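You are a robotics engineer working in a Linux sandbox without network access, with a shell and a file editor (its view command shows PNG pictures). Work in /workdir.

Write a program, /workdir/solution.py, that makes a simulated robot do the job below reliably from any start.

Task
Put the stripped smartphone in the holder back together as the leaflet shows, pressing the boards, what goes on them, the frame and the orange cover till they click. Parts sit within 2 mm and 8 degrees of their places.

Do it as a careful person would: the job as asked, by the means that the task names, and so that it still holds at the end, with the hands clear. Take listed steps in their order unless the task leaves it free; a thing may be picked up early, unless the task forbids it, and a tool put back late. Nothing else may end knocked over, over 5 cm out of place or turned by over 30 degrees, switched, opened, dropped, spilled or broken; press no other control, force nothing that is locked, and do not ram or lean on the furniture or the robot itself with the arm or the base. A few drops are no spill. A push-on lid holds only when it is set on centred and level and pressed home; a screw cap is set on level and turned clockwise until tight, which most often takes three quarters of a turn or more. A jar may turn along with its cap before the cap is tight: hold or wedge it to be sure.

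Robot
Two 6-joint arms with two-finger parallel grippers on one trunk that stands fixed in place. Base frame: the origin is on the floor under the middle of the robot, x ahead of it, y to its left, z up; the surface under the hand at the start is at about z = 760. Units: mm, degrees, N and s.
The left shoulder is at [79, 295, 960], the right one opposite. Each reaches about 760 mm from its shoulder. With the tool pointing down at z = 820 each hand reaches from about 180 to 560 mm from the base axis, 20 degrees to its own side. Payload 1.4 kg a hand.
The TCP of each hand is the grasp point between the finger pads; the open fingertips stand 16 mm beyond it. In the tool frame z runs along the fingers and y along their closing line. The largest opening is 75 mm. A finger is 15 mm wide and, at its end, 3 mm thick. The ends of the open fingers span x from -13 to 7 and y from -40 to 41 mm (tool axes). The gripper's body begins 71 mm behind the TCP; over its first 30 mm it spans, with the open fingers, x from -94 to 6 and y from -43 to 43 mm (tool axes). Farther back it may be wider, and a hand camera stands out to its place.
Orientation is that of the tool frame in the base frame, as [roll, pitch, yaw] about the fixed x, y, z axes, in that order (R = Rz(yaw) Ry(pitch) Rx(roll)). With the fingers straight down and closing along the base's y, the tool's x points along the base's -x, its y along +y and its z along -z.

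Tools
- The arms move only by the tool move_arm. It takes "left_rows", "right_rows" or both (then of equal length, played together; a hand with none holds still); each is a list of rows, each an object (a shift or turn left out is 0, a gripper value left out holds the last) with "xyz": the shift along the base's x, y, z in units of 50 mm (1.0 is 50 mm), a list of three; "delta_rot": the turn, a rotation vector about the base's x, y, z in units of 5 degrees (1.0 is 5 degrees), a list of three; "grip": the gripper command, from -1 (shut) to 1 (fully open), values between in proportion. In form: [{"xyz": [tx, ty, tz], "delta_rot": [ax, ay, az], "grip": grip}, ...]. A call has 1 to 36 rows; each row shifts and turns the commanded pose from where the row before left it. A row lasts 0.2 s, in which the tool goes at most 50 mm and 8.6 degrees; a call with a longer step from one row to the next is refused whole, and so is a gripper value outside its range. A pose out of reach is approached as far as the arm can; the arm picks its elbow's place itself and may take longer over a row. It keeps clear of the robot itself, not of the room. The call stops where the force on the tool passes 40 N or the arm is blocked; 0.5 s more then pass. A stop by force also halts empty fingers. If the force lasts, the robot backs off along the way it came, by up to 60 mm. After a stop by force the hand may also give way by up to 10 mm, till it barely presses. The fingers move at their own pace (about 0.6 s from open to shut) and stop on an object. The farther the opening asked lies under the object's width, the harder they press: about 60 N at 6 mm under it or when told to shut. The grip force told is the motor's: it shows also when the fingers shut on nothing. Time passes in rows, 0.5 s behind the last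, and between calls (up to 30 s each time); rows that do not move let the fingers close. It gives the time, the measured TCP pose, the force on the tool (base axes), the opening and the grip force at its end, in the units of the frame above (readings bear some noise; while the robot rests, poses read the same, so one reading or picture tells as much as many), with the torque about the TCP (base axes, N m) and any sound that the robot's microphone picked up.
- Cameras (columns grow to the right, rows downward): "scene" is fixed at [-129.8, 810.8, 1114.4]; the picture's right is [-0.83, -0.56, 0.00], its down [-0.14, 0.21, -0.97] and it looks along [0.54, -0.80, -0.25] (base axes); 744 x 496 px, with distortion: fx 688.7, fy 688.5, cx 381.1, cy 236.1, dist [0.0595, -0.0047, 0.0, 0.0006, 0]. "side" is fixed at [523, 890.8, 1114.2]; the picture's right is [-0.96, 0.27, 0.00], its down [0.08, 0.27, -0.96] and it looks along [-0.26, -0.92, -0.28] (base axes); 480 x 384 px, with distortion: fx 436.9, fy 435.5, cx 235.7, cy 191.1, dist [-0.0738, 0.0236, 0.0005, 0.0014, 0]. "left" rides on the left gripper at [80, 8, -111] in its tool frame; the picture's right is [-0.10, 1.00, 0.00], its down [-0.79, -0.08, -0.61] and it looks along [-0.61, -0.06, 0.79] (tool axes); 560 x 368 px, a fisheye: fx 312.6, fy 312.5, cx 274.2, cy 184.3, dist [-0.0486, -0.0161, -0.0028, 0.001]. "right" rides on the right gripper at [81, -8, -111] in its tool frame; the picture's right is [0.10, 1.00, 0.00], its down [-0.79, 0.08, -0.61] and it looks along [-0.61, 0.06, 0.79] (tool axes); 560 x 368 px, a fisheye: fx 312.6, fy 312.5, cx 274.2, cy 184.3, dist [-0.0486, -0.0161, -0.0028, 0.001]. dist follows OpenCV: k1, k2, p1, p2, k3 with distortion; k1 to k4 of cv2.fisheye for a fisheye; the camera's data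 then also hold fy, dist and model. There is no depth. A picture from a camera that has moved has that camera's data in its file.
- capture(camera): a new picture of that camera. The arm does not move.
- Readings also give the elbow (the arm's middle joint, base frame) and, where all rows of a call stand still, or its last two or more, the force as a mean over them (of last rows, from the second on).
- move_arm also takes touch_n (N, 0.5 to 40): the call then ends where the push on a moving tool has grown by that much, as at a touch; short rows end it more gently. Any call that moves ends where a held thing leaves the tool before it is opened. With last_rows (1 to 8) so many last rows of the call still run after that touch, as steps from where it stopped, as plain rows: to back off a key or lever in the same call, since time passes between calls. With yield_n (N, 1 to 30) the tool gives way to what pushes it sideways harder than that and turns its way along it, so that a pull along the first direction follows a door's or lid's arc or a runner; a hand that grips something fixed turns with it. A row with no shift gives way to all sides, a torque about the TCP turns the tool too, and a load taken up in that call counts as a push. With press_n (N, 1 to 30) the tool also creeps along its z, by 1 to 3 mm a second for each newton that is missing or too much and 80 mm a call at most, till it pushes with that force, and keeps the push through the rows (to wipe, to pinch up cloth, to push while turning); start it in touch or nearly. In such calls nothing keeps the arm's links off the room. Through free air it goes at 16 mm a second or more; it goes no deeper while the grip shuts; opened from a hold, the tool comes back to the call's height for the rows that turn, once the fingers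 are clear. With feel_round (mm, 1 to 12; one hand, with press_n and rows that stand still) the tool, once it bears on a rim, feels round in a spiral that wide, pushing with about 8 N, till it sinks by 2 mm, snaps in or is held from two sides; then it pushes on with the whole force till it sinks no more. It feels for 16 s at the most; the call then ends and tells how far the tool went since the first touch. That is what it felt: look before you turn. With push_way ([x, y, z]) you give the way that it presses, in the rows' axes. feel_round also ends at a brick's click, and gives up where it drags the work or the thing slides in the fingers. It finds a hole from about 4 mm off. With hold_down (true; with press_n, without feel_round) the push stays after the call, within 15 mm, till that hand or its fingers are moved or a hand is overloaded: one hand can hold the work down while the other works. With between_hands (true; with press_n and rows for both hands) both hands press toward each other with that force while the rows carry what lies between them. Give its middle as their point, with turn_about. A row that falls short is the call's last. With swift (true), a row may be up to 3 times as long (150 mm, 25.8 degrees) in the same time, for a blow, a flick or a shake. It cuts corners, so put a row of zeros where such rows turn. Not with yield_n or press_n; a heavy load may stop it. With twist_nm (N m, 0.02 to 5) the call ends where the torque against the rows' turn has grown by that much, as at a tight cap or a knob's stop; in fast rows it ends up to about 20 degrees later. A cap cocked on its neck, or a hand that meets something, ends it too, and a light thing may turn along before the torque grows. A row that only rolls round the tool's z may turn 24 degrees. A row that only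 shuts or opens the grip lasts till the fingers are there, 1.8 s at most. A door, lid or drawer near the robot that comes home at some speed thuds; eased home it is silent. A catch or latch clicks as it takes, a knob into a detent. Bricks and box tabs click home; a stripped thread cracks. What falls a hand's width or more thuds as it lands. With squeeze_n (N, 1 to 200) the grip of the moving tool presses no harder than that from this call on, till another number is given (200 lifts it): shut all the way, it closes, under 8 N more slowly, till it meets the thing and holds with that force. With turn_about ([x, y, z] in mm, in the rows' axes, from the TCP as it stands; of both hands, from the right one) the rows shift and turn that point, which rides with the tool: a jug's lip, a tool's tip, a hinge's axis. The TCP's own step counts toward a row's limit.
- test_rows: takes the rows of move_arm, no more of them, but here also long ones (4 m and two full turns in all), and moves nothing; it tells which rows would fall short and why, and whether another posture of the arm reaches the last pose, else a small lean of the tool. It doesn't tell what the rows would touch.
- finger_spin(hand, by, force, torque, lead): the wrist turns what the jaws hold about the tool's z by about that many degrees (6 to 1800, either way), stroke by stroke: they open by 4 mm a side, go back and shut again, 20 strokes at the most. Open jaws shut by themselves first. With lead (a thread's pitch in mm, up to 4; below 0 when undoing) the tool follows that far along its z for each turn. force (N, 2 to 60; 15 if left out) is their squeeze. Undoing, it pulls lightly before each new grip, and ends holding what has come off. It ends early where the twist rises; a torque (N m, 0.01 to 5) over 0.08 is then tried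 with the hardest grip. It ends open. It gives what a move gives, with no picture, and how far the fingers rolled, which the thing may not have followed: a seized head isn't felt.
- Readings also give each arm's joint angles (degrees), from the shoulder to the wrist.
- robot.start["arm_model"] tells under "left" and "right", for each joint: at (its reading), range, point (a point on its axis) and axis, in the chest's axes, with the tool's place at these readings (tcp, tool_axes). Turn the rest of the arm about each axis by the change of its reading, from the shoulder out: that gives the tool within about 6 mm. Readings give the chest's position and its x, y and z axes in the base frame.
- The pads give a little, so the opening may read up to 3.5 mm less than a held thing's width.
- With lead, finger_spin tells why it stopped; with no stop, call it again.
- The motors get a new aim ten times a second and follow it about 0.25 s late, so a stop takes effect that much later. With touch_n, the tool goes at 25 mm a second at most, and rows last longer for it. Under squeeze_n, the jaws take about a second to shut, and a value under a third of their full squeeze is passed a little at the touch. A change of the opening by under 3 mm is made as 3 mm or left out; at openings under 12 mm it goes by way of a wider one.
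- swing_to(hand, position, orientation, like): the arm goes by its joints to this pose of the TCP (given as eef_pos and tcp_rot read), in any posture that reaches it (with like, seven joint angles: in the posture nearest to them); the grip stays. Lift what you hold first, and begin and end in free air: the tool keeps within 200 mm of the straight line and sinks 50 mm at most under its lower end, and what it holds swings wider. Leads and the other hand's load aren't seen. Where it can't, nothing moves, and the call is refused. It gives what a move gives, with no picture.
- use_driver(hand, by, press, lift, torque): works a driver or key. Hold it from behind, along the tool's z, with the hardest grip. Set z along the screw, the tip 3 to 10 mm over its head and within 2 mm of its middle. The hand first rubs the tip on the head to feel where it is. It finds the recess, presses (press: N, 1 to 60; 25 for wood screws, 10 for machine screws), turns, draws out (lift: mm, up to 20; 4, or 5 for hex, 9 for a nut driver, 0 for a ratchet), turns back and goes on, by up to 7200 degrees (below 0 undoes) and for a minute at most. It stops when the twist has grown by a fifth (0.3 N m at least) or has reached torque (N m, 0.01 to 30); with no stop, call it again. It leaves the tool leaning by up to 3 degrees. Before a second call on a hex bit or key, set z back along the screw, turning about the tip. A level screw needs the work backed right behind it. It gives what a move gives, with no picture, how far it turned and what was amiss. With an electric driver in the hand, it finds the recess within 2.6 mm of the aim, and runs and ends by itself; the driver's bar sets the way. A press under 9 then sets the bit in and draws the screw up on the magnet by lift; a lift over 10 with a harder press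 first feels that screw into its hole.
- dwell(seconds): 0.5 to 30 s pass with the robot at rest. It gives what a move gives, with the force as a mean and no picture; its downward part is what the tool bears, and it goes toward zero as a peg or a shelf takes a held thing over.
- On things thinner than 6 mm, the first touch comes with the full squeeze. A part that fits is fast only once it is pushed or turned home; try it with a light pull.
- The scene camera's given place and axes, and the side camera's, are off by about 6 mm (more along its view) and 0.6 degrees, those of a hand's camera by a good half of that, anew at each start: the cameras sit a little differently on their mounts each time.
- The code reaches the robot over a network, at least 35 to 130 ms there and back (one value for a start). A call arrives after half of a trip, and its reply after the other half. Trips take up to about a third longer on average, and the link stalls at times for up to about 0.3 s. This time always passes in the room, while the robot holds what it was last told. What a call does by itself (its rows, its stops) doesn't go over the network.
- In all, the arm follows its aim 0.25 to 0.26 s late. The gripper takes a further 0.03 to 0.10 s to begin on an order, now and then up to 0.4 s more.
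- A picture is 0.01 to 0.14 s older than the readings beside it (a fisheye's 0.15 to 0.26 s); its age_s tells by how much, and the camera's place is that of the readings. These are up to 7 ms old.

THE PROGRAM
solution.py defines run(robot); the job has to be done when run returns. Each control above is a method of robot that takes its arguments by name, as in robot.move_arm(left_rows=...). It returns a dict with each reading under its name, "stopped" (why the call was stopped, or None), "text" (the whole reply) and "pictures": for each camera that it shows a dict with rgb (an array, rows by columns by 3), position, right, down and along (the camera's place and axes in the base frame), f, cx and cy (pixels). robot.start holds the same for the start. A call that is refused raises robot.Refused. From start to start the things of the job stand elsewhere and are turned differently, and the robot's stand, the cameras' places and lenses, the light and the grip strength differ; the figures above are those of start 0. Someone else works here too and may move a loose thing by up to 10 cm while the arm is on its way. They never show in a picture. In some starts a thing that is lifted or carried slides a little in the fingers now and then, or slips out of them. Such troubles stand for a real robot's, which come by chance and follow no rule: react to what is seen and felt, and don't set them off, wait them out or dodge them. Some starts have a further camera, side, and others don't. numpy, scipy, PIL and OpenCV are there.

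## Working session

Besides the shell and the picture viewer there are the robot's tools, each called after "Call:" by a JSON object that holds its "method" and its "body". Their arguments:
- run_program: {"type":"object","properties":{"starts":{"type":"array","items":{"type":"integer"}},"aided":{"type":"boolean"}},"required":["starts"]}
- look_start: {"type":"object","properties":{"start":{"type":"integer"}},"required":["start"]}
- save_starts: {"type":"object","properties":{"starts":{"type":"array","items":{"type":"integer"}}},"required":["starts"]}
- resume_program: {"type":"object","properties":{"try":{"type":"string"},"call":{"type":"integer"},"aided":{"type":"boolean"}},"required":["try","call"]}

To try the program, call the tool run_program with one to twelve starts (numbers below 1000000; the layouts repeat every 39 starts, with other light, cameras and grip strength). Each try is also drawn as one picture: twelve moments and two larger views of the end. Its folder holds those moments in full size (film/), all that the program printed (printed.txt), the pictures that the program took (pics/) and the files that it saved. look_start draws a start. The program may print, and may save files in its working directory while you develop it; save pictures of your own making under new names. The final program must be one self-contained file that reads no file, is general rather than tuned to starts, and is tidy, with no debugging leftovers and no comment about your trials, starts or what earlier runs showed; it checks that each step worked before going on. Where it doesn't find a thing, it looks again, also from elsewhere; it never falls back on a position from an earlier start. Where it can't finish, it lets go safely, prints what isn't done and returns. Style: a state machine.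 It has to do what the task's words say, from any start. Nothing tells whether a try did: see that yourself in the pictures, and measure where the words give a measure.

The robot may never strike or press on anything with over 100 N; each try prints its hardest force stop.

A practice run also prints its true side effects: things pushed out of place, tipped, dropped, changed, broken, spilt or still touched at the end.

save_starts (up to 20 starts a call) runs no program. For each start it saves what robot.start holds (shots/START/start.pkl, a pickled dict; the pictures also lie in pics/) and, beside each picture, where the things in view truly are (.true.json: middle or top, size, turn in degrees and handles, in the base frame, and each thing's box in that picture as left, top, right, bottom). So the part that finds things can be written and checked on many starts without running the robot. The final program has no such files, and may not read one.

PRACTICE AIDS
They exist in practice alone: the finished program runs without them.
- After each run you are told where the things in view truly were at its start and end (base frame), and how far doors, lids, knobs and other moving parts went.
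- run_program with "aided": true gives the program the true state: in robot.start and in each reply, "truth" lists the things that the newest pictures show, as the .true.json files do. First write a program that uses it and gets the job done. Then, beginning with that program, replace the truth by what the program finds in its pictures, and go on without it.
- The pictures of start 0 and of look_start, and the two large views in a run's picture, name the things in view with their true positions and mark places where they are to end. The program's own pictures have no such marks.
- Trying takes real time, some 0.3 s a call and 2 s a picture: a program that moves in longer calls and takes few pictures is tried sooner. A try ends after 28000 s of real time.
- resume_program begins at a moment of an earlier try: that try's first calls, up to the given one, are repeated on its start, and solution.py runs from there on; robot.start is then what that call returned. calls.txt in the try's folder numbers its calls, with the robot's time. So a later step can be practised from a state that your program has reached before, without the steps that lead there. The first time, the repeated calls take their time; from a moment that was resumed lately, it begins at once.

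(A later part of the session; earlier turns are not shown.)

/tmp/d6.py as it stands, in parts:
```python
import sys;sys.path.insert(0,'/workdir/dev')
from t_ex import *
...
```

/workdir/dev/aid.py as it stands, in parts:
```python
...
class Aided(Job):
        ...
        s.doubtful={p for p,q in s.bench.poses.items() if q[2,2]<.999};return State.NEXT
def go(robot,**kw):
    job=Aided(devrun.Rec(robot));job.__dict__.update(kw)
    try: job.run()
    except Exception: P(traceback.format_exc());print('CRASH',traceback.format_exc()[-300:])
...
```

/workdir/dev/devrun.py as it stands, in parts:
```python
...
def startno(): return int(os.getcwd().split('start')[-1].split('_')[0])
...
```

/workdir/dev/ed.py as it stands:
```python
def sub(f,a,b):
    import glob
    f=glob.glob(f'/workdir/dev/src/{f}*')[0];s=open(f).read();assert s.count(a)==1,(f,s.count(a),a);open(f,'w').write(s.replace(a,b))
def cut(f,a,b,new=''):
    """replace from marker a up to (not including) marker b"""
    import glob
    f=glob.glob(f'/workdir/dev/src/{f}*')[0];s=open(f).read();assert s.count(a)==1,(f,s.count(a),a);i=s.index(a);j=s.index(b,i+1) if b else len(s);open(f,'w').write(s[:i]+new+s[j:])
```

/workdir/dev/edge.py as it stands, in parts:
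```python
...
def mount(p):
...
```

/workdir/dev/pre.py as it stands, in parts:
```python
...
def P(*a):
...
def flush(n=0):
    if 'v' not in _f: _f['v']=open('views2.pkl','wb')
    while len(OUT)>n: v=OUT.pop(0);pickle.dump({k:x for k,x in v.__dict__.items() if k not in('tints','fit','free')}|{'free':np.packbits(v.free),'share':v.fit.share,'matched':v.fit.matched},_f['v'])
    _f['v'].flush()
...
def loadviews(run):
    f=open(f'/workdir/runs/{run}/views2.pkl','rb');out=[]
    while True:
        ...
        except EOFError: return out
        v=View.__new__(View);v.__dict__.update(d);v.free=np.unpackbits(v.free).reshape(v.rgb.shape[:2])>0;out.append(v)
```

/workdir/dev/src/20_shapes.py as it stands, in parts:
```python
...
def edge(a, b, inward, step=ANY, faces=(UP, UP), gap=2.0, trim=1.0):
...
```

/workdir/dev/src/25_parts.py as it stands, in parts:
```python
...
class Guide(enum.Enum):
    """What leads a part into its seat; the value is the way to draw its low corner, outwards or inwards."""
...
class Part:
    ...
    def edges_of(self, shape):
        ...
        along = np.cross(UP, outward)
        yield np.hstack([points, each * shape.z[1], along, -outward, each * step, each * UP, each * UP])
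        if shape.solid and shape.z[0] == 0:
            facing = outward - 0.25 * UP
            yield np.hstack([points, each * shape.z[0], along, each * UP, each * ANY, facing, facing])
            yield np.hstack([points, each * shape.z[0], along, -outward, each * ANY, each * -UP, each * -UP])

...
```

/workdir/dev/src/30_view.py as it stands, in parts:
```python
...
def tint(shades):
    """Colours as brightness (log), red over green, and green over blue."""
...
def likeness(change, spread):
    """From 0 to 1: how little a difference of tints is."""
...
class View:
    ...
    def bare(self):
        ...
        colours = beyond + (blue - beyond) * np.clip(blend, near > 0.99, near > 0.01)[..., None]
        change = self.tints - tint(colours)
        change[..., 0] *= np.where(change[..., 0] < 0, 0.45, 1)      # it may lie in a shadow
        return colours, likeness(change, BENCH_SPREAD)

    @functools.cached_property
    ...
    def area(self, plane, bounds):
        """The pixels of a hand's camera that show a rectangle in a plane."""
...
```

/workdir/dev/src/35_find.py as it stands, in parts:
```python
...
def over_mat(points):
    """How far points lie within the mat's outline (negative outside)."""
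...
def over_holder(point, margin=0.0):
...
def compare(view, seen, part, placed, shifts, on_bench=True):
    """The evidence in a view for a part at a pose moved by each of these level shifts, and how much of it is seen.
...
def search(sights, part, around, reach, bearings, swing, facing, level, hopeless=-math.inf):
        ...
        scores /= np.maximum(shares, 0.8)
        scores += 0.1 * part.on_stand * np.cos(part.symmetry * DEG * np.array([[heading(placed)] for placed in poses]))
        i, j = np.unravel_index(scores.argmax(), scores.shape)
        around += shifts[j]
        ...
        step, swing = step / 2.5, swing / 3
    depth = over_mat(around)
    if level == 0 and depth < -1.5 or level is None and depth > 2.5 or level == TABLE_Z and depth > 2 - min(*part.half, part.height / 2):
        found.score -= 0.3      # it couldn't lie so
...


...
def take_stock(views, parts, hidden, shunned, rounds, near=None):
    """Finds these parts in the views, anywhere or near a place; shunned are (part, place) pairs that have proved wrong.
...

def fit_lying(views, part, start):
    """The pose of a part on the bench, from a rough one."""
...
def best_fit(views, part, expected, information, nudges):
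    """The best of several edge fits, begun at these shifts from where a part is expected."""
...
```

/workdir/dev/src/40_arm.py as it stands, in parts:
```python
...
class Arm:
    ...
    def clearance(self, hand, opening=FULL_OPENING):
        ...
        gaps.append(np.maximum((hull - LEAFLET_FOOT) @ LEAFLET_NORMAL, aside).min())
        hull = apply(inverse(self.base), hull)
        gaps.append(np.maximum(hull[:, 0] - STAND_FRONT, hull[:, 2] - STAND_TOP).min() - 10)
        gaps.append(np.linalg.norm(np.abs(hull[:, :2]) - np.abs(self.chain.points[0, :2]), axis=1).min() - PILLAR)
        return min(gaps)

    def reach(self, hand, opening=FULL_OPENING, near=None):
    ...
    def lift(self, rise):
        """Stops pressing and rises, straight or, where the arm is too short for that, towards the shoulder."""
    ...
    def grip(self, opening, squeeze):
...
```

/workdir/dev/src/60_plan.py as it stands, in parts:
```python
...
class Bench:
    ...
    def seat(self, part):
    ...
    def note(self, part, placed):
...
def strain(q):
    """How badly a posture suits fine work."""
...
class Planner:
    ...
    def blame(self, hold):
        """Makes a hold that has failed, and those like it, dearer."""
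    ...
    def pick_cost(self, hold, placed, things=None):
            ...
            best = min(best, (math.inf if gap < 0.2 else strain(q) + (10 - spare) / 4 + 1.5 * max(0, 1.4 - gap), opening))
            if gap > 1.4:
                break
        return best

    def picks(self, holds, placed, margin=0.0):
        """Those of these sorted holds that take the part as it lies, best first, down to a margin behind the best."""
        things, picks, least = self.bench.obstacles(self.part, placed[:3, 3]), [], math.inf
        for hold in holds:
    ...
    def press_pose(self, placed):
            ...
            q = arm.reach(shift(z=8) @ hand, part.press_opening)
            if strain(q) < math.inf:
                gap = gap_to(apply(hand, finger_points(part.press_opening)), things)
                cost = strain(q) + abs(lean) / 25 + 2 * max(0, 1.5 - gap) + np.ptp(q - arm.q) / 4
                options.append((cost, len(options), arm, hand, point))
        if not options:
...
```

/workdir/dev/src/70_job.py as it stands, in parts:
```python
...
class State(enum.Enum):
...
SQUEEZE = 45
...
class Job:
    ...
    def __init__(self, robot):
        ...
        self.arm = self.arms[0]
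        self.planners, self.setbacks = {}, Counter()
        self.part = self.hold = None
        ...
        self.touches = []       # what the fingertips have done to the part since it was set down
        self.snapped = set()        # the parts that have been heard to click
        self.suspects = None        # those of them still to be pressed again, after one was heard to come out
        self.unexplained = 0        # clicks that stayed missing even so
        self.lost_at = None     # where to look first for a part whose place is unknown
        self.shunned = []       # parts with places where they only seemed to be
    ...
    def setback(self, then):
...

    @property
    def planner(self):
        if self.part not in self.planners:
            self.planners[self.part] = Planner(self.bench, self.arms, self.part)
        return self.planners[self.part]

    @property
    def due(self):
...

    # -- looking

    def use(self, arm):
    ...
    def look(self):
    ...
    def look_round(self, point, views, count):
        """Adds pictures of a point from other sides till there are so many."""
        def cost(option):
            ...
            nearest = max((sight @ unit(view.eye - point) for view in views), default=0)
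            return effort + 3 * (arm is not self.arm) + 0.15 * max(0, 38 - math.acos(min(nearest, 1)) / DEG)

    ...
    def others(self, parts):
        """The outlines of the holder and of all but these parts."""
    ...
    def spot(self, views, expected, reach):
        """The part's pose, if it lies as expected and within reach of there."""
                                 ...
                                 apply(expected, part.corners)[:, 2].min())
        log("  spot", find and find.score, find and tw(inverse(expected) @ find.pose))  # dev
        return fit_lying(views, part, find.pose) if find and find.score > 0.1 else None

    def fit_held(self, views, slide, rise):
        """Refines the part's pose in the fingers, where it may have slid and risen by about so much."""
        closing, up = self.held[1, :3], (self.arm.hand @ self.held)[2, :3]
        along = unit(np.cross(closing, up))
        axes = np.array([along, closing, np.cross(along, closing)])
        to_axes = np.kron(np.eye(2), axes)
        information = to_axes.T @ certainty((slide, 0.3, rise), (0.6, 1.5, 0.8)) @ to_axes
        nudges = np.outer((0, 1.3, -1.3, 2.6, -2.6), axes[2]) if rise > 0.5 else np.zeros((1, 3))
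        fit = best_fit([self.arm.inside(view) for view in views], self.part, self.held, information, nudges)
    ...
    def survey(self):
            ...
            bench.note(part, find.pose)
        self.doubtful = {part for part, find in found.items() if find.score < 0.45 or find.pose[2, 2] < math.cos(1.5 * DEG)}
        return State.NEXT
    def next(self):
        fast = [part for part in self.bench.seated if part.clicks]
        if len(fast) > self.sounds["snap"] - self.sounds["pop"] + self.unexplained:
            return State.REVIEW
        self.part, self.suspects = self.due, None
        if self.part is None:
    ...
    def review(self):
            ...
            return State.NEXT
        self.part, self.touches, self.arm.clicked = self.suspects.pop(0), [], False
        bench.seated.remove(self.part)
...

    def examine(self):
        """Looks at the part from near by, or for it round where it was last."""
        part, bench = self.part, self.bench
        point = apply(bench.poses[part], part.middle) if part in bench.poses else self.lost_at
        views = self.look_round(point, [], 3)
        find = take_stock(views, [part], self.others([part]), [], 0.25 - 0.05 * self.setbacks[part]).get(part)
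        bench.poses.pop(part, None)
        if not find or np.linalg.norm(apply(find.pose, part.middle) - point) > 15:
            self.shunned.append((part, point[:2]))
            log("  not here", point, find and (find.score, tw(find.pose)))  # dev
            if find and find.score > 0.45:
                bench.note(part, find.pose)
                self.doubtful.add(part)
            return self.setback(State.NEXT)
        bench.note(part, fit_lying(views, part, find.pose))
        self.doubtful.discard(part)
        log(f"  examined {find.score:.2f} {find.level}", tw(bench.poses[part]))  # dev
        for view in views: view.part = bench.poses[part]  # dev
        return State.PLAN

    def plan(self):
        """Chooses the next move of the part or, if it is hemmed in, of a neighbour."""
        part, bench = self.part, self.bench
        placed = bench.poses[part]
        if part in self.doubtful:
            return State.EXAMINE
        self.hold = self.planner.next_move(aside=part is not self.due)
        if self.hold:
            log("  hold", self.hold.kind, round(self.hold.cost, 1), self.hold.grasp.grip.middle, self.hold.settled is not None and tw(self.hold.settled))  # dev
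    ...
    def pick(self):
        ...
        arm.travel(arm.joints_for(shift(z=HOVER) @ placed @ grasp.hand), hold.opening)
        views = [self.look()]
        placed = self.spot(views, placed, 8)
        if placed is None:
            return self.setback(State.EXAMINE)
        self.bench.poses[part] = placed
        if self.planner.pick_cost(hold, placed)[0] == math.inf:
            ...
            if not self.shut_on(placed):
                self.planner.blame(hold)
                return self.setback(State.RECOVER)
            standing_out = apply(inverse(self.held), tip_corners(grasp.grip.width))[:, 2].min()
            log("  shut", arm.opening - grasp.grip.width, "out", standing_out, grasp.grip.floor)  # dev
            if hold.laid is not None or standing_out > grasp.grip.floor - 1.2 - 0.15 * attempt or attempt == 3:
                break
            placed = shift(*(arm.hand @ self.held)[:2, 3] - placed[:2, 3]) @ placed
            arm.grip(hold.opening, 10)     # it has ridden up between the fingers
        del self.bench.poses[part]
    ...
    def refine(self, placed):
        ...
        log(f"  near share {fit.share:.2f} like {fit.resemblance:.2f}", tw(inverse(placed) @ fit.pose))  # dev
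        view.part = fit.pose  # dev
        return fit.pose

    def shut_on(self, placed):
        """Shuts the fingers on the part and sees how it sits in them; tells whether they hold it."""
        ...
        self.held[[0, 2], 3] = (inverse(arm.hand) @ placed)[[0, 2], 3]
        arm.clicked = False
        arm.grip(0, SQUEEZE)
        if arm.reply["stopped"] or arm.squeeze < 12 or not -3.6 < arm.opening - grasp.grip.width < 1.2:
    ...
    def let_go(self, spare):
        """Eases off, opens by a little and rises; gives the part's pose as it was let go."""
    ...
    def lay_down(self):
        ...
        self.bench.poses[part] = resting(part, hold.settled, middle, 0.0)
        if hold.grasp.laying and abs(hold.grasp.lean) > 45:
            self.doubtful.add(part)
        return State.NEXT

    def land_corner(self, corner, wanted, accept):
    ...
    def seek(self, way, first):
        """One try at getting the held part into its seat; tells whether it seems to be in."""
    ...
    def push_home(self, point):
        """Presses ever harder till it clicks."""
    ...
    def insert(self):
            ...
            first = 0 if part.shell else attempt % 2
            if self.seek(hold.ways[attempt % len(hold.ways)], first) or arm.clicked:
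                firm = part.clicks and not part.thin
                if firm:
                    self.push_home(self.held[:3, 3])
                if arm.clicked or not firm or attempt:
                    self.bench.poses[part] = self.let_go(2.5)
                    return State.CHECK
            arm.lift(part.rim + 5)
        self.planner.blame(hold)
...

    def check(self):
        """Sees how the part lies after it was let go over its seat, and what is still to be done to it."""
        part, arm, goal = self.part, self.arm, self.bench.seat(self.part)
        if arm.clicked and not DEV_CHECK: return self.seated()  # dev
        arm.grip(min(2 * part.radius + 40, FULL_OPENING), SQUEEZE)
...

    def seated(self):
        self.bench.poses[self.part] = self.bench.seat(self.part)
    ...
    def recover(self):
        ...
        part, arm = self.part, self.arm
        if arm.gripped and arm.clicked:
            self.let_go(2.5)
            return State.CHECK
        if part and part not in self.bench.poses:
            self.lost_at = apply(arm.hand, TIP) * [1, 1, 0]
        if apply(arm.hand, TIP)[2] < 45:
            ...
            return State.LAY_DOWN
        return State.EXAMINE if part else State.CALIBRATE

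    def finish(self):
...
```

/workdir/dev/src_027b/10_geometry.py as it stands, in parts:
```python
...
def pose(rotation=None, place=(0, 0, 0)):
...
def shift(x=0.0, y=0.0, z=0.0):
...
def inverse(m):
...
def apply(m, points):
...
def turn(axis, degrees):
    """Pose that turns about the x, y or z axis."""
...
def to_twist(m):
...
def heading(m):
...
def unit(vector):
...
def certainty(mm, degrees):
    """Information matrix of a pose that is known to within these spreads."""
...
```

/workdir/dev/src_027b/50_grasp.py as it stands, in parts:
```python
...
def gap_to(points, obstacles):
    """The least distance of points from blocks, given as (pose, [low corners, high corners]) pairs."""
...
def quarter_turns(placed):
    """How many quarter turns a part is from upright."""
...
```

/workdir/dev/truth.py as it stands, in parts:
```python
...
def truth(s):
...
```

View /tmp/a.png

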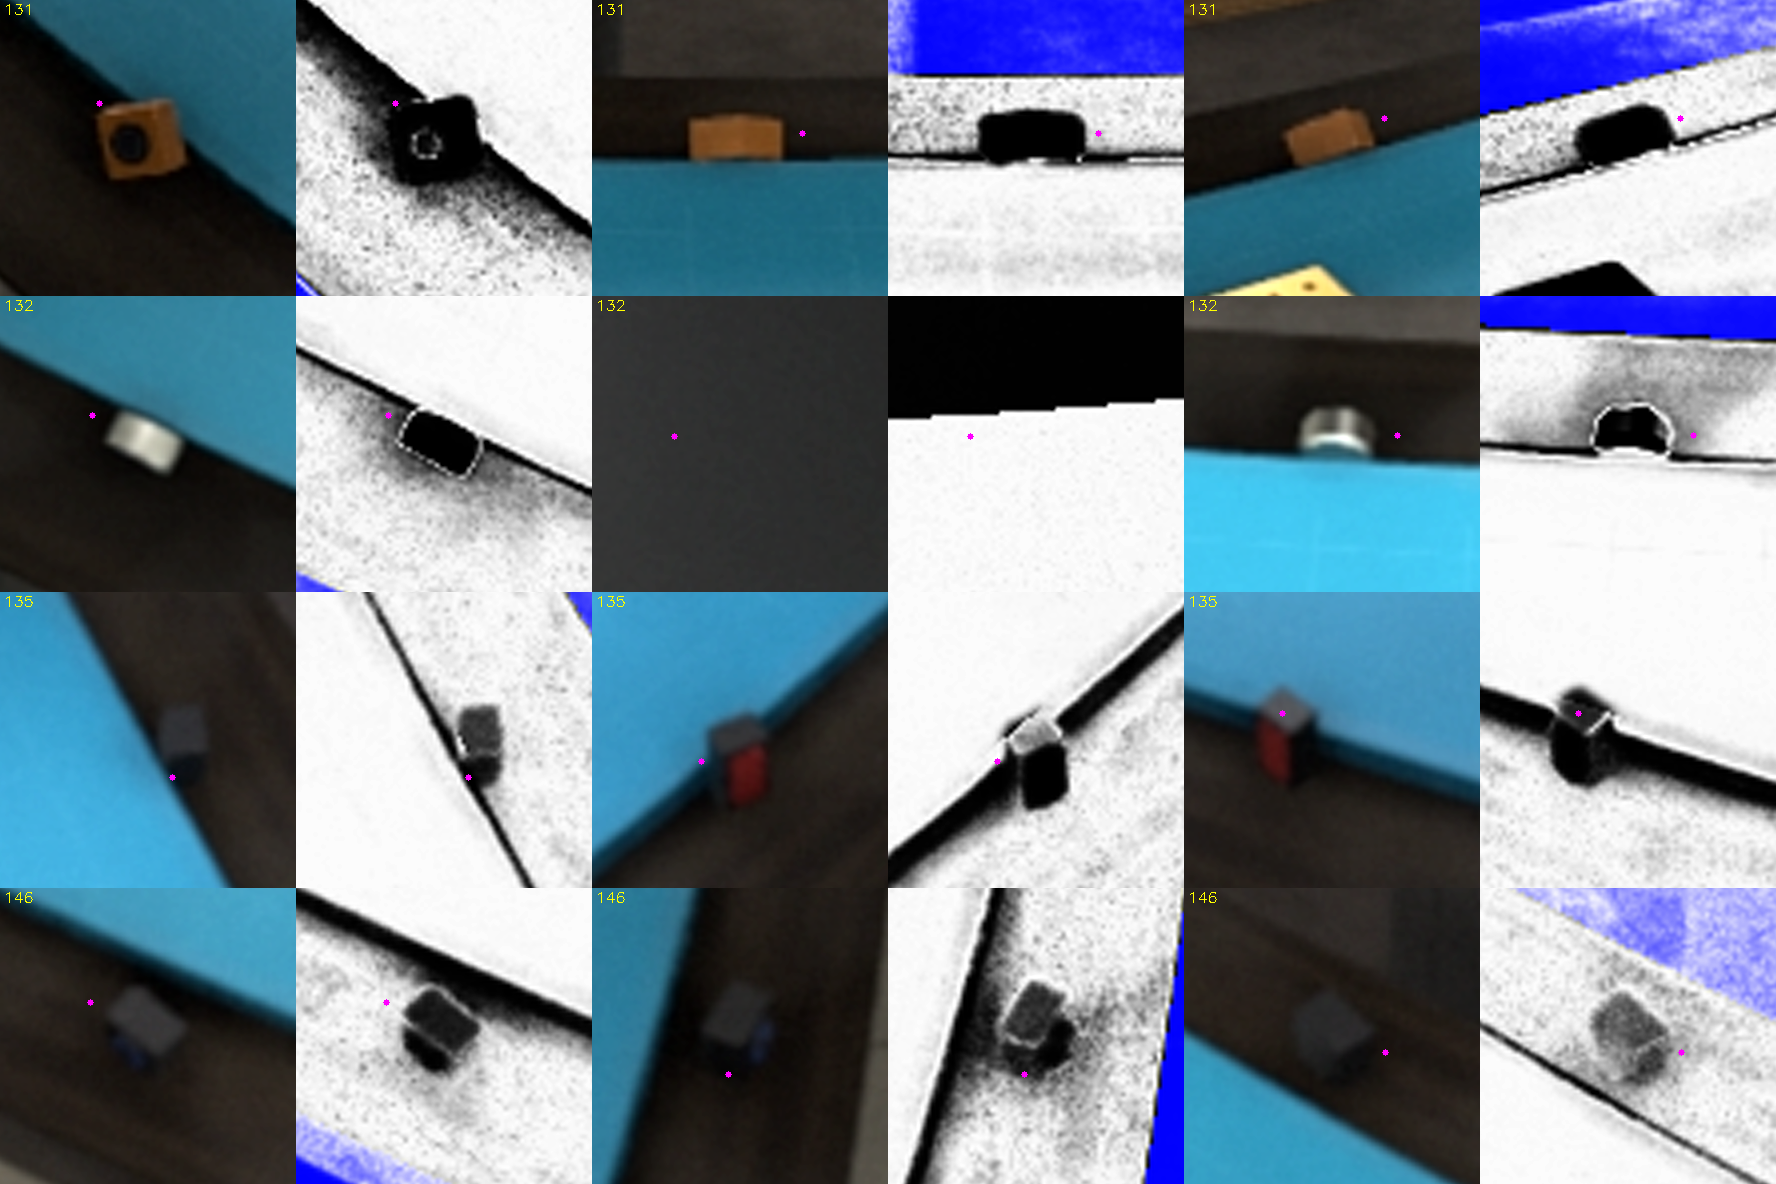

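```bash
cd /workdir/dev; cat > /tmp/e5.py <<'E'
import sys;sys.path.insert(0,'/workdir/dev')
from ed import *
sub('30','''        change = self.tints - tint(colours)
        change[..., 0] *= np.where(change[..., 0] < 0, 0.45, 1)      # it may lie in a shadow
        return colours, likeness(change, BENCH_SPREAD)
''','''        flank = (cv2.blur(np.float32(self.area(shift(z=TABLE_Z), MAT)), (5, 5)) > 0.01) | (near > 0.01)      # the mat's dark side
        plain = []
        for expected in (colours, 0.3 * blue + 0.1 * beyond):
            change = self.tints - tint(expected)
            change[..., 0] *= np.where(change[..., 0] < 0, np.where(near > 0.99, 0.45, 0.25), 1)      # it may lie in a shadow
            plain.append(likeness(change, BENCH_SPREAD * (1.6 if plain else 1)))
        return colours, np.maximum(plain[0], 0.5 * plain[1] * (flank & (near < 0.99)))
''')
sub('35','''    depth = over_mat(around)
''','''    if len(sights) > 1 and found.score > hopeless - 0.25:      # each view may be a little off
        shifts = 0.9 * fine[:, ::-1] * 2
        scores, shares = np.array([compare(*sight, part, found.pose, shifts) for sight in sights[:4]]).swapaxes(0, 1)
        best = np.arange(len(scores)), (scores - 0.025 * (shifts ** 2).sum(1)).argmax(1)
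        found.score = (scores - 0.025 * (shifts ** 2).sum(1))[best].sum() / max(shares[best].sum(), 0.8) + bonus[i, 0]
    depth = over_mat(around)
''')
sub('35','''        scores += 0.1 * part.on_stand * np.cos(part.symmetry * DEG * np.array([[heading(placed)] for placed in poses]))
''','''        bonus = 0.1 * part.on_stand * np.cos(part.symmetry * DEG * np.array([[heading(placed)] for placed in poses]))
        scores += bonus
''')
sub('35','shifts = 0.9 * fine[:, ::-1] * 2','shifts = 1.8 * fine')
sub('25','''        yield np.hstack([points, each * shape.z[1], along, -outward, each * step, each * UP, each * UP])
        if shape.solid and shape.z[0] == 0:
            facing = outward - 0.25 * UP
''','''        body, facing = shape.solid and shape.z[0] == 0, outward - 0.25 * UP
        yield np.hstack([points, each * shape.z[1], along, -outward, each * step, each * UP, facing if body else each * UP])
        if body:
''')
E
python /tmp/e5.py; sed -i 's/for k in(.mat.,.bench.,.bare.): v.__dict__.pop(k,None)/pass/' /tmp/d6.py; sed -i "s/v=View.__new__(View);v.__dict__.update(d);/v=View.__new__(View);v.__dict__.update({k:x for k,x in d.items() if k not in('mat','bench','bare')});/; s/if k not in('tints','fit','free')/if k not in('tints','fit','free','bare','shades','mat','bench')/" pre.py; python t_ex.py '027*' | cut -c1-120 | awk 'NR%1==0' | grep -v "^130.*sim"
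```

```text
117 684 main c [ -8. 336.] true [ -8. 336.   0.] 37 -> ('0.41 None', [-8.0, 338.0, 0.0], 25) 1s
121 1516 wide c [-110. -123.] true [-81. 316.   3.] 0 -> None 1s
121 1722 main c [-111. -126.] true [-112. -192.    3.] 0 -> None 1s
121 1734 main c [-210. -118.] true [-112. -192.    3.] 0 -> ('0.07 -6.0', [-204.0, -117.0, -0.0], 90) 1s
121 1781 main c [-216.  -76.] true [-112. -192.    3.] 0 -> ('0.01 -6.0', [-219.0, -74.0, -3.0], 0) 1s
129 265 vibrat [-137.   18.] true [-137.   18.    3.] 0 -> ('0.96 0.0', [-137.0, 18.0, 3.0], 0) 1s
129 280 vibrat [-137.   18.] true [-137.   18.    3.] 0 -> ('0.96 0.0', [-137.0, 18.0, 3.0], 0) 1s
129 500 sim re [-150.   15.] true [-150.   15.    9.] 0 -> ('-0.33 6.8', [-138.0, 17.0, 9.0], 180) 1s
129 509 sim re [-168.   19.] true [-150.   15.    9.] 0 -> ('1.49 0.0', [-168.0, 19.0, 2.0], 180) 1s
129 831 sim re [-85.  33.] true [-150.   15.    9.] 0 -> ('0.25 6.8', [-84.0, 34.0, 9.0], 180) 1s
129 1440 shield [-166.  -23.] true [-150.  135.    9.] 0 -> ('0.68 0.0', [-150.0, -23.0, 2.0], 0) 1s
129 1452 shield [-150.  -23.] true [-150.  135.    9.] 0 -> ('0.76 0.0', [-150.0, -23.0, 2.0], 0) 1s
129 1655 wide c [-32. 327.] true [-33. 326.   3.] 0 -> ('0.56 0.0', [-32.0, 327.0, 3.0], 0) 1s
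130 1481 shield [-141.  136.] true [-150.  135.    9.] 0 -> ('0.09 0.0', [-142.0, 136.0, 8.0], 90) 1s
130 1529 shield [ 82. 202.] true [-150.  135.    9.] 0 -> ('-0.14 -6.0', [89.0, 199.0, -4.0], 0) 1s
130 1729 wide c [ 60. -25.] true [ 59. -25.   3.] 0 -> ('0.57 0.0', [60.0, -25.0, 3.0], 0) 1s
131 118 selfie [-194.  167.] true [-194.  167.    0.] 44 -> ('0.14 None', [-195.0, 168.0, -0.0], 38) 1s
131 170 selfie [101. 272.] true [-194.  167.    0.] 44 -> ('-0.27 -6.0', [94.0, 268.0, -3.0], 180) 1s
131 244 selfie [-226.  306.] true [-194.  167.    0.] 44 -> None 1s
131 743 wide c [64. 12.] true [64. 11.  3.] 0 -> ('0.69 0.0', [64.0, 11.0, 3.0], 0) 1s
132 238 vibrat [-194. -179.] true [-193. -178.   -1.] 90 -> ('-0.39 -6.0', [-197.0, -177.0, -3.0], 180) 1s
132 291 vibrat [-180.  296.] true [-193. -178.   -1.] 90 -> ('-0.02 0.0', [-181.0, 300.0, 5.0], 90) 1s
132 369 vibrat [   5. -307.] true [-193. -178.   -1.] 90 -> ('-0.00 0.0', [-1.0, -300.0, 3.0], 0) 1s
132 1621 wide c [-133.  -41.] true [  -4. -164.    3.] 0 -> ('-0.58 0.0', [-132.0, -40.0, 3.0], 180) 1s
132 1802 main c [-135.  -44.] true [ 19. 343.  -3.] 0 -> None 1s
132 1846 main c [-88. -77.] true [ 19. 343.  -3.] 0 -> ('-0.00 0.0', [-92.0, -73.0, 3.0], 0) 1s
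135 389 earpie [-190.   42.] true [-189.   43.    3.] 0 -> ('-0.00 -6.0', [-194.0, 46.0, 1.0], 90) 1s
135 434 earpie [ 95. 264.] true [-189.   43.    3.] 0 -> None 1s
135 516 earpie [ 12. 372.] true [-189.   43.    3.] 0 -> None 1s
135 564 vibrat [-181.  296.] true [  83. -231.   -1.] 90 -> ('-0.09 0.0', [-181.0, 297.0, 3.0], 180) 1s
135 611 vibrat [  83. -231.] true [  83. -231.   -1.] 90 -> ('0.19 -6.0', [84.0, -231.0, -1.0], 90) 1s
135 685 vibrat [ 13. 371.] true [  83. -231.   -1.] 90 -> ('-0.32 -6.0', [6.0, 364.0, -1.0], 90) 1s
135 762 vibrat [  27. -144.] true [  83. -231.   -1.] 90 -> ('-0.09 0.0', [33.0, -143.0, 5.0], 90) 1s
135 1029 sim re [-148.    4.] true [-150.   15.    9.] 0 -> ('0.87 0.0', [-148.0, 6.0, 8.0], 90) 1s
135 1090 sim re [-169.  -20.] true [-150.   15.    9.] 0 -> ('0.46 0.0', [-167.0, -20.0, 7.0], 90) 1s
135 1139 sim re [-148.   30.] true [-150.   15.    9.] 0 -> ('1.39 0.0', [-149.0, 31.0, 2.0], 180) 1s
135 1227 sim re [-152.   30.] true [-150.   15.    9.] 0 -> ('1.47 0.0', [-152.0, 30.0, 2.0], 180) 1s
135 1481 wide c [ 47. 270.] true [ 46. 269.   3.] 0 -> ('0.40 0.0', [48.0, 270.0, 3.0], 0) 1s
135 1529 wide c [ 48. 269.] true [ 46. 269.   3.] 0 -> ('0.46 0.0', [47.0, 270.0, 3.0], 0) 1s
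141 605 vibrat [-154.  158.] true [ 45. 136.   3.] 0 -> None 1s
141 649 vibrat [ 45. 136.] true [ 45. 136.   3.] 0 -> ('0.82 0.0', [45.0, 136.0, 3.0], 0) 1s
143 667 main c [-61. 336.] true [-60. 338.   0.] 90 -> ('0.40 -6.0', [-60.0, 339.0, -0.0], 90) 1s
143 731 main c [-152. -100.] true [-60. 338.   0.] 90 -> ('0.33 0.0', [-151.0, -98.0, 6.0], 90) 1s
143 847 main c [-167. -181.] true [-60. 338.   0.] 90 -> ('0.18 0.0', [-164.0, -183.0, 6.0], 90) 1s
143 925 main c [-145.  -94.] true [-60. 338.   0.] 90 -> ('0.69 0.0', [-145.0, -94.0, 3.0], 0) 1s
146 904 wide c [-202.   46.] true [-201.   46.   -1.] 90 -> ('0.10 -6.0', [-202.0, 46.0, -1.0], 90) 1s
146 1021 wide c [-174.  -57.] true [-201.   46.   -1.] 90 -> ('0.43 0.0', [-172.0, -61.0, 5.0], 90) 1s
155 196 earpie [-209. -146.] true [-208. -145.   -3.] 180 -> ('0.03 -6.0', [-209.0, -146.0, -4.0], 180) 1s
155 307 earpie [-170.  -22.] true [-208. -145.   -3.] 180 -> ('0.74 0.0', [-170.0, -22.0, 2.0], 180) 1s
155 356 earpie [-172.  -15.] true [-208. -145.   -3.] 180 -> ('0.74 0.0', [-171.0, -17.0, 3.0], 90) 1s
155 1295 earpie [-174.  -19.] true [-208. -145.   -3.] 180 -> ('0.53 0.0', [-172.0, -20.0, 2.0], 180) 1s
```

```bash
cd /workdir/dev; cat > /tmp/e6.py <<'E'
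import sys;sys.path.insert(0,'/workdir/dev')
from ed import *
sub('40','''        hull = apply(inverse(self.base), hull)
        gaps.append(np.maximum(hull[:, 0] - STAND_FRONT, hull[:, 2] - STAND_TOP).min() - 10)
        gaps.append(np.linalg.norm(np.abs(hull[:, :2]) - np.abs(self.chain.points[0, :2]), axis=1).min() - PILLAR)
        return min(gaps)
''','''        return min(*gaps, self.from_stand(hull))

    def from_stand(self, points):
        """How far points keep from the robot's stand and shoulders."""
        points = apply(inverse(self.base), points)
        return min(np.maximum(points[:, 0] - STAND_FRONT, points[:, 2] - STAND_TOP).min() - 10,
                   np.linalg.norm(np.abs(points[:, :2]) - np.abs(self.chain.points[0, :2]), axis=1).min() - PILLAR)
''')
sub('60','''        if strain(q) < math.inf:
            sight = unit(apply(hand, arm.mount[:3, 3]) - point)
            found.append((strain(q) / 8 + np.abs(q - arm.q).max() / 2 + 4 * max(0, 0.7 - sight[2]), arm, q, sight))
''','''        eye = apply(hand, arm.mount[:3, 3])
        if strain(q) < math.inf and arm.from_stand(np.linspace(point, eye, 12)) > 0:
            sight = unit(eye - point)
            over_edge = max(0, over_mat(point + sight) - over_mat(point)) * (over_mat(point) < 0)
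            found.append((strain(q) / 8 + np.abs(q - arm.q).max() / 2 + 4 * max(0, 0.7 - sight[2]) + 7 * over_edge, arm, q, sight))
''')
sub('70','0.15 * max(0, 38 - math.acos','0.12 * max(0, 50 - math.acos')
sub('60','''            if gap > 1.4:
                break
        return best
''','''            if gap > 1.4:
                break
        top = apply(placed, self.part.middle) + 2 * UP
        sight = top + np.outer(np.arange(4, 40, 4), unit(apply(hand, hold.arm.mount[:3, 3]) - top))
        hidden = self.part.small and best[0] < math.inf and gap_to(sight, things) < 1.5
        return best[0] + 3 * hidden, best[1]
''')
cut('70','    def examine(self):','    def plan(self):','''    def examine(self):
        """Looks at the part from near by, or for it round where it was last."""
        part, bench = self.part, self.bench
        point = apply(bench.poses.pop(part), part.middle) if part in bench.poses else self.lost_at
        views = self.look_round(point, [], 3)
        rivals = [other for other in bench.parts if other.small and part.small and other is not part
                  and (other in self.doubtful or other not in bench.poses)]
        hidden, least = self.others([part, *rivals]), max(-0.05 - 0.03 * self.setbacks[part], -0.2) + 0.3 * (not part.small)
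        found = take_stock(views, [part, *rivals], hidden, [], [(least, True, 0.04)], point[:2])
        if part not in found or found[part].score < 0.2:
            found |= take_stock(views, [part], self.others([part]), [], [(0.4, True, 0.04)])
        for other, find in found.items():
            log(f"  examined {other.name} {find.score:.2f} {find.level}", tw(find.pose))  # dev
            if other is part or find.score > 0.2:
                bench.note(other, fit_lying(views, other, find.pose))
                self.doubtful.add(other)
        if part not in found:
            self.shunned.append((part, point[:2]))
            log("  not here", point)  # dev
            return self.setback(State.NEXT)
        for view in views: view.part = bench.poses[part]  # dev
        if np.linalg.norm(apply(bench.poses[part], part.middle) - point) > 25:
            return self.setback(State.EXAMINE)
        self.doubtful.discard(part)
        self.examined = part, found[part].score
        return State.PLAN

''')
sub('70','''        self.lost_at = None ''','''        self.examined = None, 0.0       # the part last seen from near by, and how surely
        self.lost_at = None ''')
sub('70','''if find.score < 0.45 or find.pose[2, 2] < math.cos(1.5 * DEG)}''','''if find.score < 0.45 or not lies_plainly(part, find.pose)}''')
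sub('35','''def fit_lying(''','''def lies_plainly(part, placed):
    """Upright and, if it is small, clear of the mat's edge."""
    return placed[2, 2] > math.cos(1.5 * DEG) and (not part.small or over_mat(placed[:3, 3]) > 6)


def fit_lying(''')
sub('70','''        log("  spot", find and find.score, find and tw(inverse(expected) @ find.pose))  # dev
        return fit_lying(views, part, find.pose) if find and find.score > 0.1 else None
''','''        log("  spot", find and find.score, find and tw(inverse(expected) @ find.pose))  # dev
        if not find or find.score < 0.1:
            return None
        if part.small and quarter_turns(expected) != 1:
            flipped = find.pose @ shift(*part.middle) @ turn("x", 180) @ shift(*-part.middle)
            evidence = [compare(*sights[0], part, placed, np.zeros((1, 2)))[0][0] for placed in (find.pose, flipped)]
            if evidence[1] > evidence[0] + 0.1:
                log("  flipped?", evidence)  # dev
                return None
        return fit_lying(views, part, find.pose)
''')
sub('70','''        views = [self.look()]
        placed = self.spot(views, placed, 8)
        if placed is None:
            return self.setback(State.EXAMINE)
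''','''        (examined, sureness), self.examined = self.examined, (None, 0.0)
        seen = self.spot([self.look()], placed, 8)
        if seen is None and examined is not part:
            return self.setback(State.CHECK if over_holder(placed[:3, 3]) and self.setbacks[part] % 2 else State.EXAMINE)
        placed = placed if seen is None else seen
''')
sub('70','''                self.planner.blame(hold)
                return self.setback(State.RECOVER)
''','''                self.planner.blame(hold)
                if examined is part and sureness < 0.15:
                    self.shunned.append((part, self.bench.poses.pop(part)[:2, 3]))
                    arm.lift(HOVER)
                    return self.setback(State.NEXT)
                return self.setback(State.RECOVER)
''')
sub('70','''                break
            placed = shift(*(arm.hand''','''                break
            if not lies_plainly(part, placed) or over_holder(placed[:3, 3]):      # it can't be let go here
                self.hold = hold = self.planner.lay_down([replace(hold, cost=0.0)]) or hold
                break
            placed = shift(*(arm.hand''')
sub('70','''        view.part = fit.pose  # dev
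        return fit.pose

    def shut_on''','''        view.part = fit.pose  # dev
        return fit.pose if fit.share > 0.2 else placed

    def shut_on''')
# laying down
sub('70','''        if hold.grasp.laying and abs(hold.grasp.lean) > 45:
            self.doubtful.add(part)
        return State.NEXT
''','''        if hold.grasp.laying and abs(hold.grasp.lean) > 42:
            self.doubtful.add(part)
        self.layings[part] += 1
        return self.setback(State.NEXT) if self.layings[part] > 3 else State.NEXT
''')
sub('70','self.planners, self.setbacks = {}, Counter()','self.planners, self.setbacks, self.layings = {}, Counter(), Counter()')
# insertion and check
sub('70','''                    self.bench.poses[part] = self.let_go(2.5)
                    return State.CHECK
''','''                    return self.release()
''')
sub('70','''    def check(self):''','''    def release(self):
        """Lets go of the part over its seat."""
        self.bench.poses[self.part] = self.bench.seat(self.part)
        self.let_go(2.5)
        return State.CHECK

    def check(self):''')
sub('70','''            if self.seek(hold.ways[attempt % len(hold.ways)], first) or arm.clicked:
                firm = part.clicks and not part.thin
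                if firm:
                    self.push_home(self.held[:3, 3])
                if arm.clicked or not firm or attempt:
''','''            if self.seek(hold.ways[attempt % len(hold.ways)], first) or self.may_be_fast:
                firm = part.clicks and not part.thin
                if firm:
                    self.push_home(self.held[:3, 3])
                if self.may_be_fast or not firm or attempt:
''')
sub('70','''    # -- looking
''','''    @property
    def may_be_fast(self):
        """Whether the part has clicked since it was picked; it mustn't be pulled at then."""
        return self.part.clicks and self.sounds["snap"] > self.snaps.get(self.part, math.inf)

    # -- looking
''')
sub('70','''        self.snapped = set()        # the parts that have been heard to click
        self.suspects = None        # those of them still''','''        self.snaps = {}     # how many clicks had been heard when each part was picked
        self.suspects = None        # the parts still''')
sub('70','''        arm.clicked = False
        arm.grip(0, SQUEEZE)''','''        arm.clicked, self.snaps[self.part] = False, self.sounds["snap"]
        arm.grip(0, SQUEEZE)''')
cut('70','        if arm.clicked and not DEV_CHECK','    def seated(self)','''        if arm.clicked and part.clicks:
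            return self.seated()
        arm.grip(min(2 * part.radius + 40, FULL_OPENING), SQUEEZE)
        views = self.look_round(apply(goal, part.middle), [self.look()], 2)
        nudges = [(x, y, 0) for x, y in itertools.product((-2, 0, 2), repeat=2)] + [(0, 0, 2)]
        fit = best_fit(views, part, goal, certainty(1.5, 6), nudges)
        off = to_twist(inverse(goal) @ fit.pose)
        aside, tilt, turned = np.abs(off[:2]).max(), np.abs(off[3:5]).max() / DEG, abs(off[5]) / DEG
        log(f"  check share {fit.share:.2f} like {fit.resemblance:.2f}", tw(inverse(goal) @ fit.pose))  # dev
        for view in views: view.part = fit.pose  # dev
        seen = fit.share > 0.35
        if self.may_be_fast and (aside < 1.8 if seen else not part.small):
            return self.seated() if State.PRESS in self.touches else State.PRESS
        self.bench.poses[part] = fit.pose
        if not seen:
            return self.setback(State.EXAMINE)
        if not part.clicks and aside < 1.3 and off[2] < 0.85 and tilt < min(7, 90 / part.radius) and turned < 6 + 90 * (part.symmetry > 4):
            return self.seated()
        if aside < 3.5 and turned < min(10, 120 / part.radius) + 90 * (part.symmetry > 4) and len(self.touches) < 4:
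            if part.clicks and aside < 1.3 + 0.7 * (part.guide is not Guide.POCKET) and self.touches[-1:] != [State.PRESS]:
                return State.PRESS
            if part.guide is Guide.POCKET:
                return State.RUB
        self.planner.blame(self.hold)
        return self.setback(State.PLAN)

''')
sub('70','''        if arm.gripped and arm.clicked:
            self.let_go(2.5)
            return State.CHECK
''','''        if arm.gripped and self.may_be_fast:
            return self.release()
''')
sub('70','''        return State.EXAMINE if part else State.CALIBRATE
''','''        if part in self.bench.poses and over_holder(self.bench.poses[part][:3, 3]):
            return State.CHECK
        return State.EXAMINE if part else State.CALIBRATE
''')
E
python /tmp/e6.py; sed -n '/def pick(self)/,/def refine/p' src/70_job.py
```

```text
    def pick(self):
        part, hold = self.part, self.hold
        arm, grasp, placed = self.use(hold.arm), hold.grasp, hold.turned
        arm.travel(arm.joints_for(shift(z=HOVER) @ placed @ grasp.hand), hold.opening)
        (examined, sureness), self.examined = self.examined, (None, 0.0)
        seen = self.spot([self.look()], placed, 8)
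        if seen is None and examined is not part:
            return self.setback(State.CHECK if over_holder(placed[:3, 3]) and self.setbacks[part] % 2 else State.EXAMINE)
        placed = placed if seen is None else seen
        self.bench.poses[part] = placed
        if self.planner.pick_cost(hold, placed)[0] == math.inf:
            return self.setback(State.PLAN)
        top = apply(placed, part.corners)[:, 2].max()
        rise = top + 2.5 - apply(placed @ grasp.hand, tip_corners(hold.opening))[:, 2].min()
        arm.servo(shift(z=rise) @ placed @ grasp.hand, (1.5, 1.5, 2), 1.5)
        placed = self.refine(placed)
        for attempt in range(4):
            arm.servo(shift(z=0.15 * attempt) @ placed @ grasp.hand, (1.2, 1.2, 0.45), 1.2)
            placed = self.bench.poses[part] = self.refine(placed)
            log("  at grasp", arm.count, tw(inverse(placed @ grasp.hand) @ arm.hand), arm.q / DEG)  # dev
            if not self.shut_on(placed):
                self.planner.blame(hold)
                if examined is part and sureness < 0.15:
                    self.shunned.append((part, self.bench.poses.pop(part)[:2, 3]))
                    arm.lift(HOVER)
                    return self.setback(State.NEXT)
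                return self.setback(State.RECOVER)
            standing_out = apply(inverse(self.held), tip_corners(grasp.grip.width))[:, 2].min()
            log("  shut", arm.opening - grasp.grip.width, "out", standing_out, grasp.grip.floor)  # dev
            if hold.laid is not None or standing_out > grasp.grip.floor - 1.2 - 0.15 * attempt or attempt == 3:
                break
            if not lies_plainly(part, placed) or over_holder(placed[:3, 3]):      # it can't be let go here
                self.hold = hold = self.planner.lay_down([replace(hold, cost=0.0)]) or hold
                break
            placed = shift(*(arm.hand @ self.held)[:2, 3] - placed[:2, 3]) @ placed
            arm.grip(hold.opening, 10)     # it has ridden up between the fingers
        del self.bench.poses[part]
        arm.lift(HOVER)
        return State.INSERT if hold.laid is None else State.LAY_DOWN

    def refine(self, placed):
```

```bash
cd /workdir/dev; cat > /tmp/e7.py <<'E'
import sys;sys.path.insert(0,'/workdir/dev')
from ed import *
sub('70','''        fast = [part for part in self.bench.seated if part.clicks]
        if len(fast) > self.sounds["snap"] - self.sounds["pop"] + self.unexplained:
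            return State.REVIEW
''','''        if self.spare_clicks < 0:
            return State.REVIEW
''')
sub('70','''    @property
    def may_be_fast(self):''','''    @property
    def spare_clicks(self):
        """How many more parts are fast, by the sounds, than are taken for seated."""
        return self.sounds["snap"] - self.sounds["pop"] + self.unexplained - sum(part.clicks for part in self.bench.seated)

    @property
    def may_be_fast(self):''')
sub('70','''        if arm.clicked and part.clicks:
            return self.seated()''','''        if self.may_be_fast and self.spare_clicks > 0:
            return self.seated()''')
sub('70','self.part, self.touches, self.arm.clicked = self.suspects.pop(0), [], False','self.part, self.touches = self.suspects.pop(0), []')
sub('70','point = apply(bench.poses.pop(part), part.middle) if','point = self.lost_at = apply(bench.poses.pop(part), part.middle) if')
sub('70','''        del self.bench.poses[part]
''','''        del self.bench.poses[part]
        self.lost_at = None
''')
sub('70','''        if part and part not in self.bench.poses:
''','''        if self.lost_at is None and not arm.gripped:
''')
E
python /tmp/e7.py; cat >> aid.py <<'E'
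class Odd(Aided):
    cheat=False
    def __init__(s,robot):
        Aided.__init__(s,robot);TR=truth(devrun.startno());s.only=[]
        for p in s.bench.parts:
            t=[t for n,t in TR.items() if n.endswith(p.name)][0]
            if t['tilt']>9 or p.small and (over_mat(t['w'])<7 or t['tilt']>2): s.only.append(p.name.split()[0])
        P('ODD',s.only)
    def insert(s):
        s.skipped+=(s.part,);P('DONE',s.part.name);s.hold=replace(s.hold,laid=None);return State.LAY_DOWN
E
sed -i 's/def go(robot,\*\*kw):/def go(robot,cls=None,**kw):/; s/job=Aided(devrun.Rec(robot))/job=(cls or Aided)(devrun.Rec(robot))/' aid.py; cat > /workdir/solution.py <<'E'
import sys
sys.path.insert(0, '/workdir/dev')
import aid
def run(robot):
    aid.go(robot, aid.Odd, limit=750, most=7)
E
python t_plan.py 38 6 | cut -c1-330; cat ds.py | head -20; (python t_stock.py '027*' > /tmp/stock27.txt 2>&1 &)
```

```text
start 38 (525, 125)
  earpiece           56 ('right', 1, 180, -14, 19.4, np.float64(16.95), '->', -171.0, -18.0, -2, 1) ('right', 1, 180, -5, -3.6, np.float64(16.95), '->', -170.0, -20.0, -60, 0) ('left', 0, 90, 0, -2.5, np.float64(23.95)) 10.0
  link strip         8 ('right', 0, 90, 4, 6.6, 17) 0.8
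  time 37
start 6 (425, 75)
  headphone module   100 None 2.8
  selfie camera      96 ('left', 1, 0, 2, 3.2, np.float64(19.1)) 4.1
  time 42
from pre import *
import glob
from t_plan import true_pose
def runs(pat='*'): return [f[5:-4] for f in sorted(glob.glob(f'data/{pat}.pkl'))]
def views(run):
    out=[]
    for d in pickle.load(open(f'/workdir/dev/data/{run}.pkl','rb')):
        v=View.__new__(View);v.__dict__.update(d);out.append(v)
    return out
def lay(run): return int(run.split('start')[1])%39
def tr(run,part): return [t for n,t in truth(lay(run)).items() if n.endswith(part.name)][0]
def crop(v,c,half=22,k=3,gain=1.2):
    c=v.pixels(np.array(c,float));M=np.array([[k,0,k*(half-c[0])],[0,k,k*(half-c[1])]],float)
    return np.clip(cv2.warpAffine(v.rgb,M,(2*half*k,)*2,flags=cv2.INTER_CUBIC)*gain,0,255).astype(np.uint8)[::-1,::-1].copy()
def best(V,c,n=3):
    c=np.array(c,float);ring=c+np.array([[x,y,0] for x in(-8,8) for y in(-8,8)])
    return sorted([v for v in V if v.shows(v.pixels(ring)).all()],key=lambda v:np.linalg.norm(v.eye-c))[:n]
```

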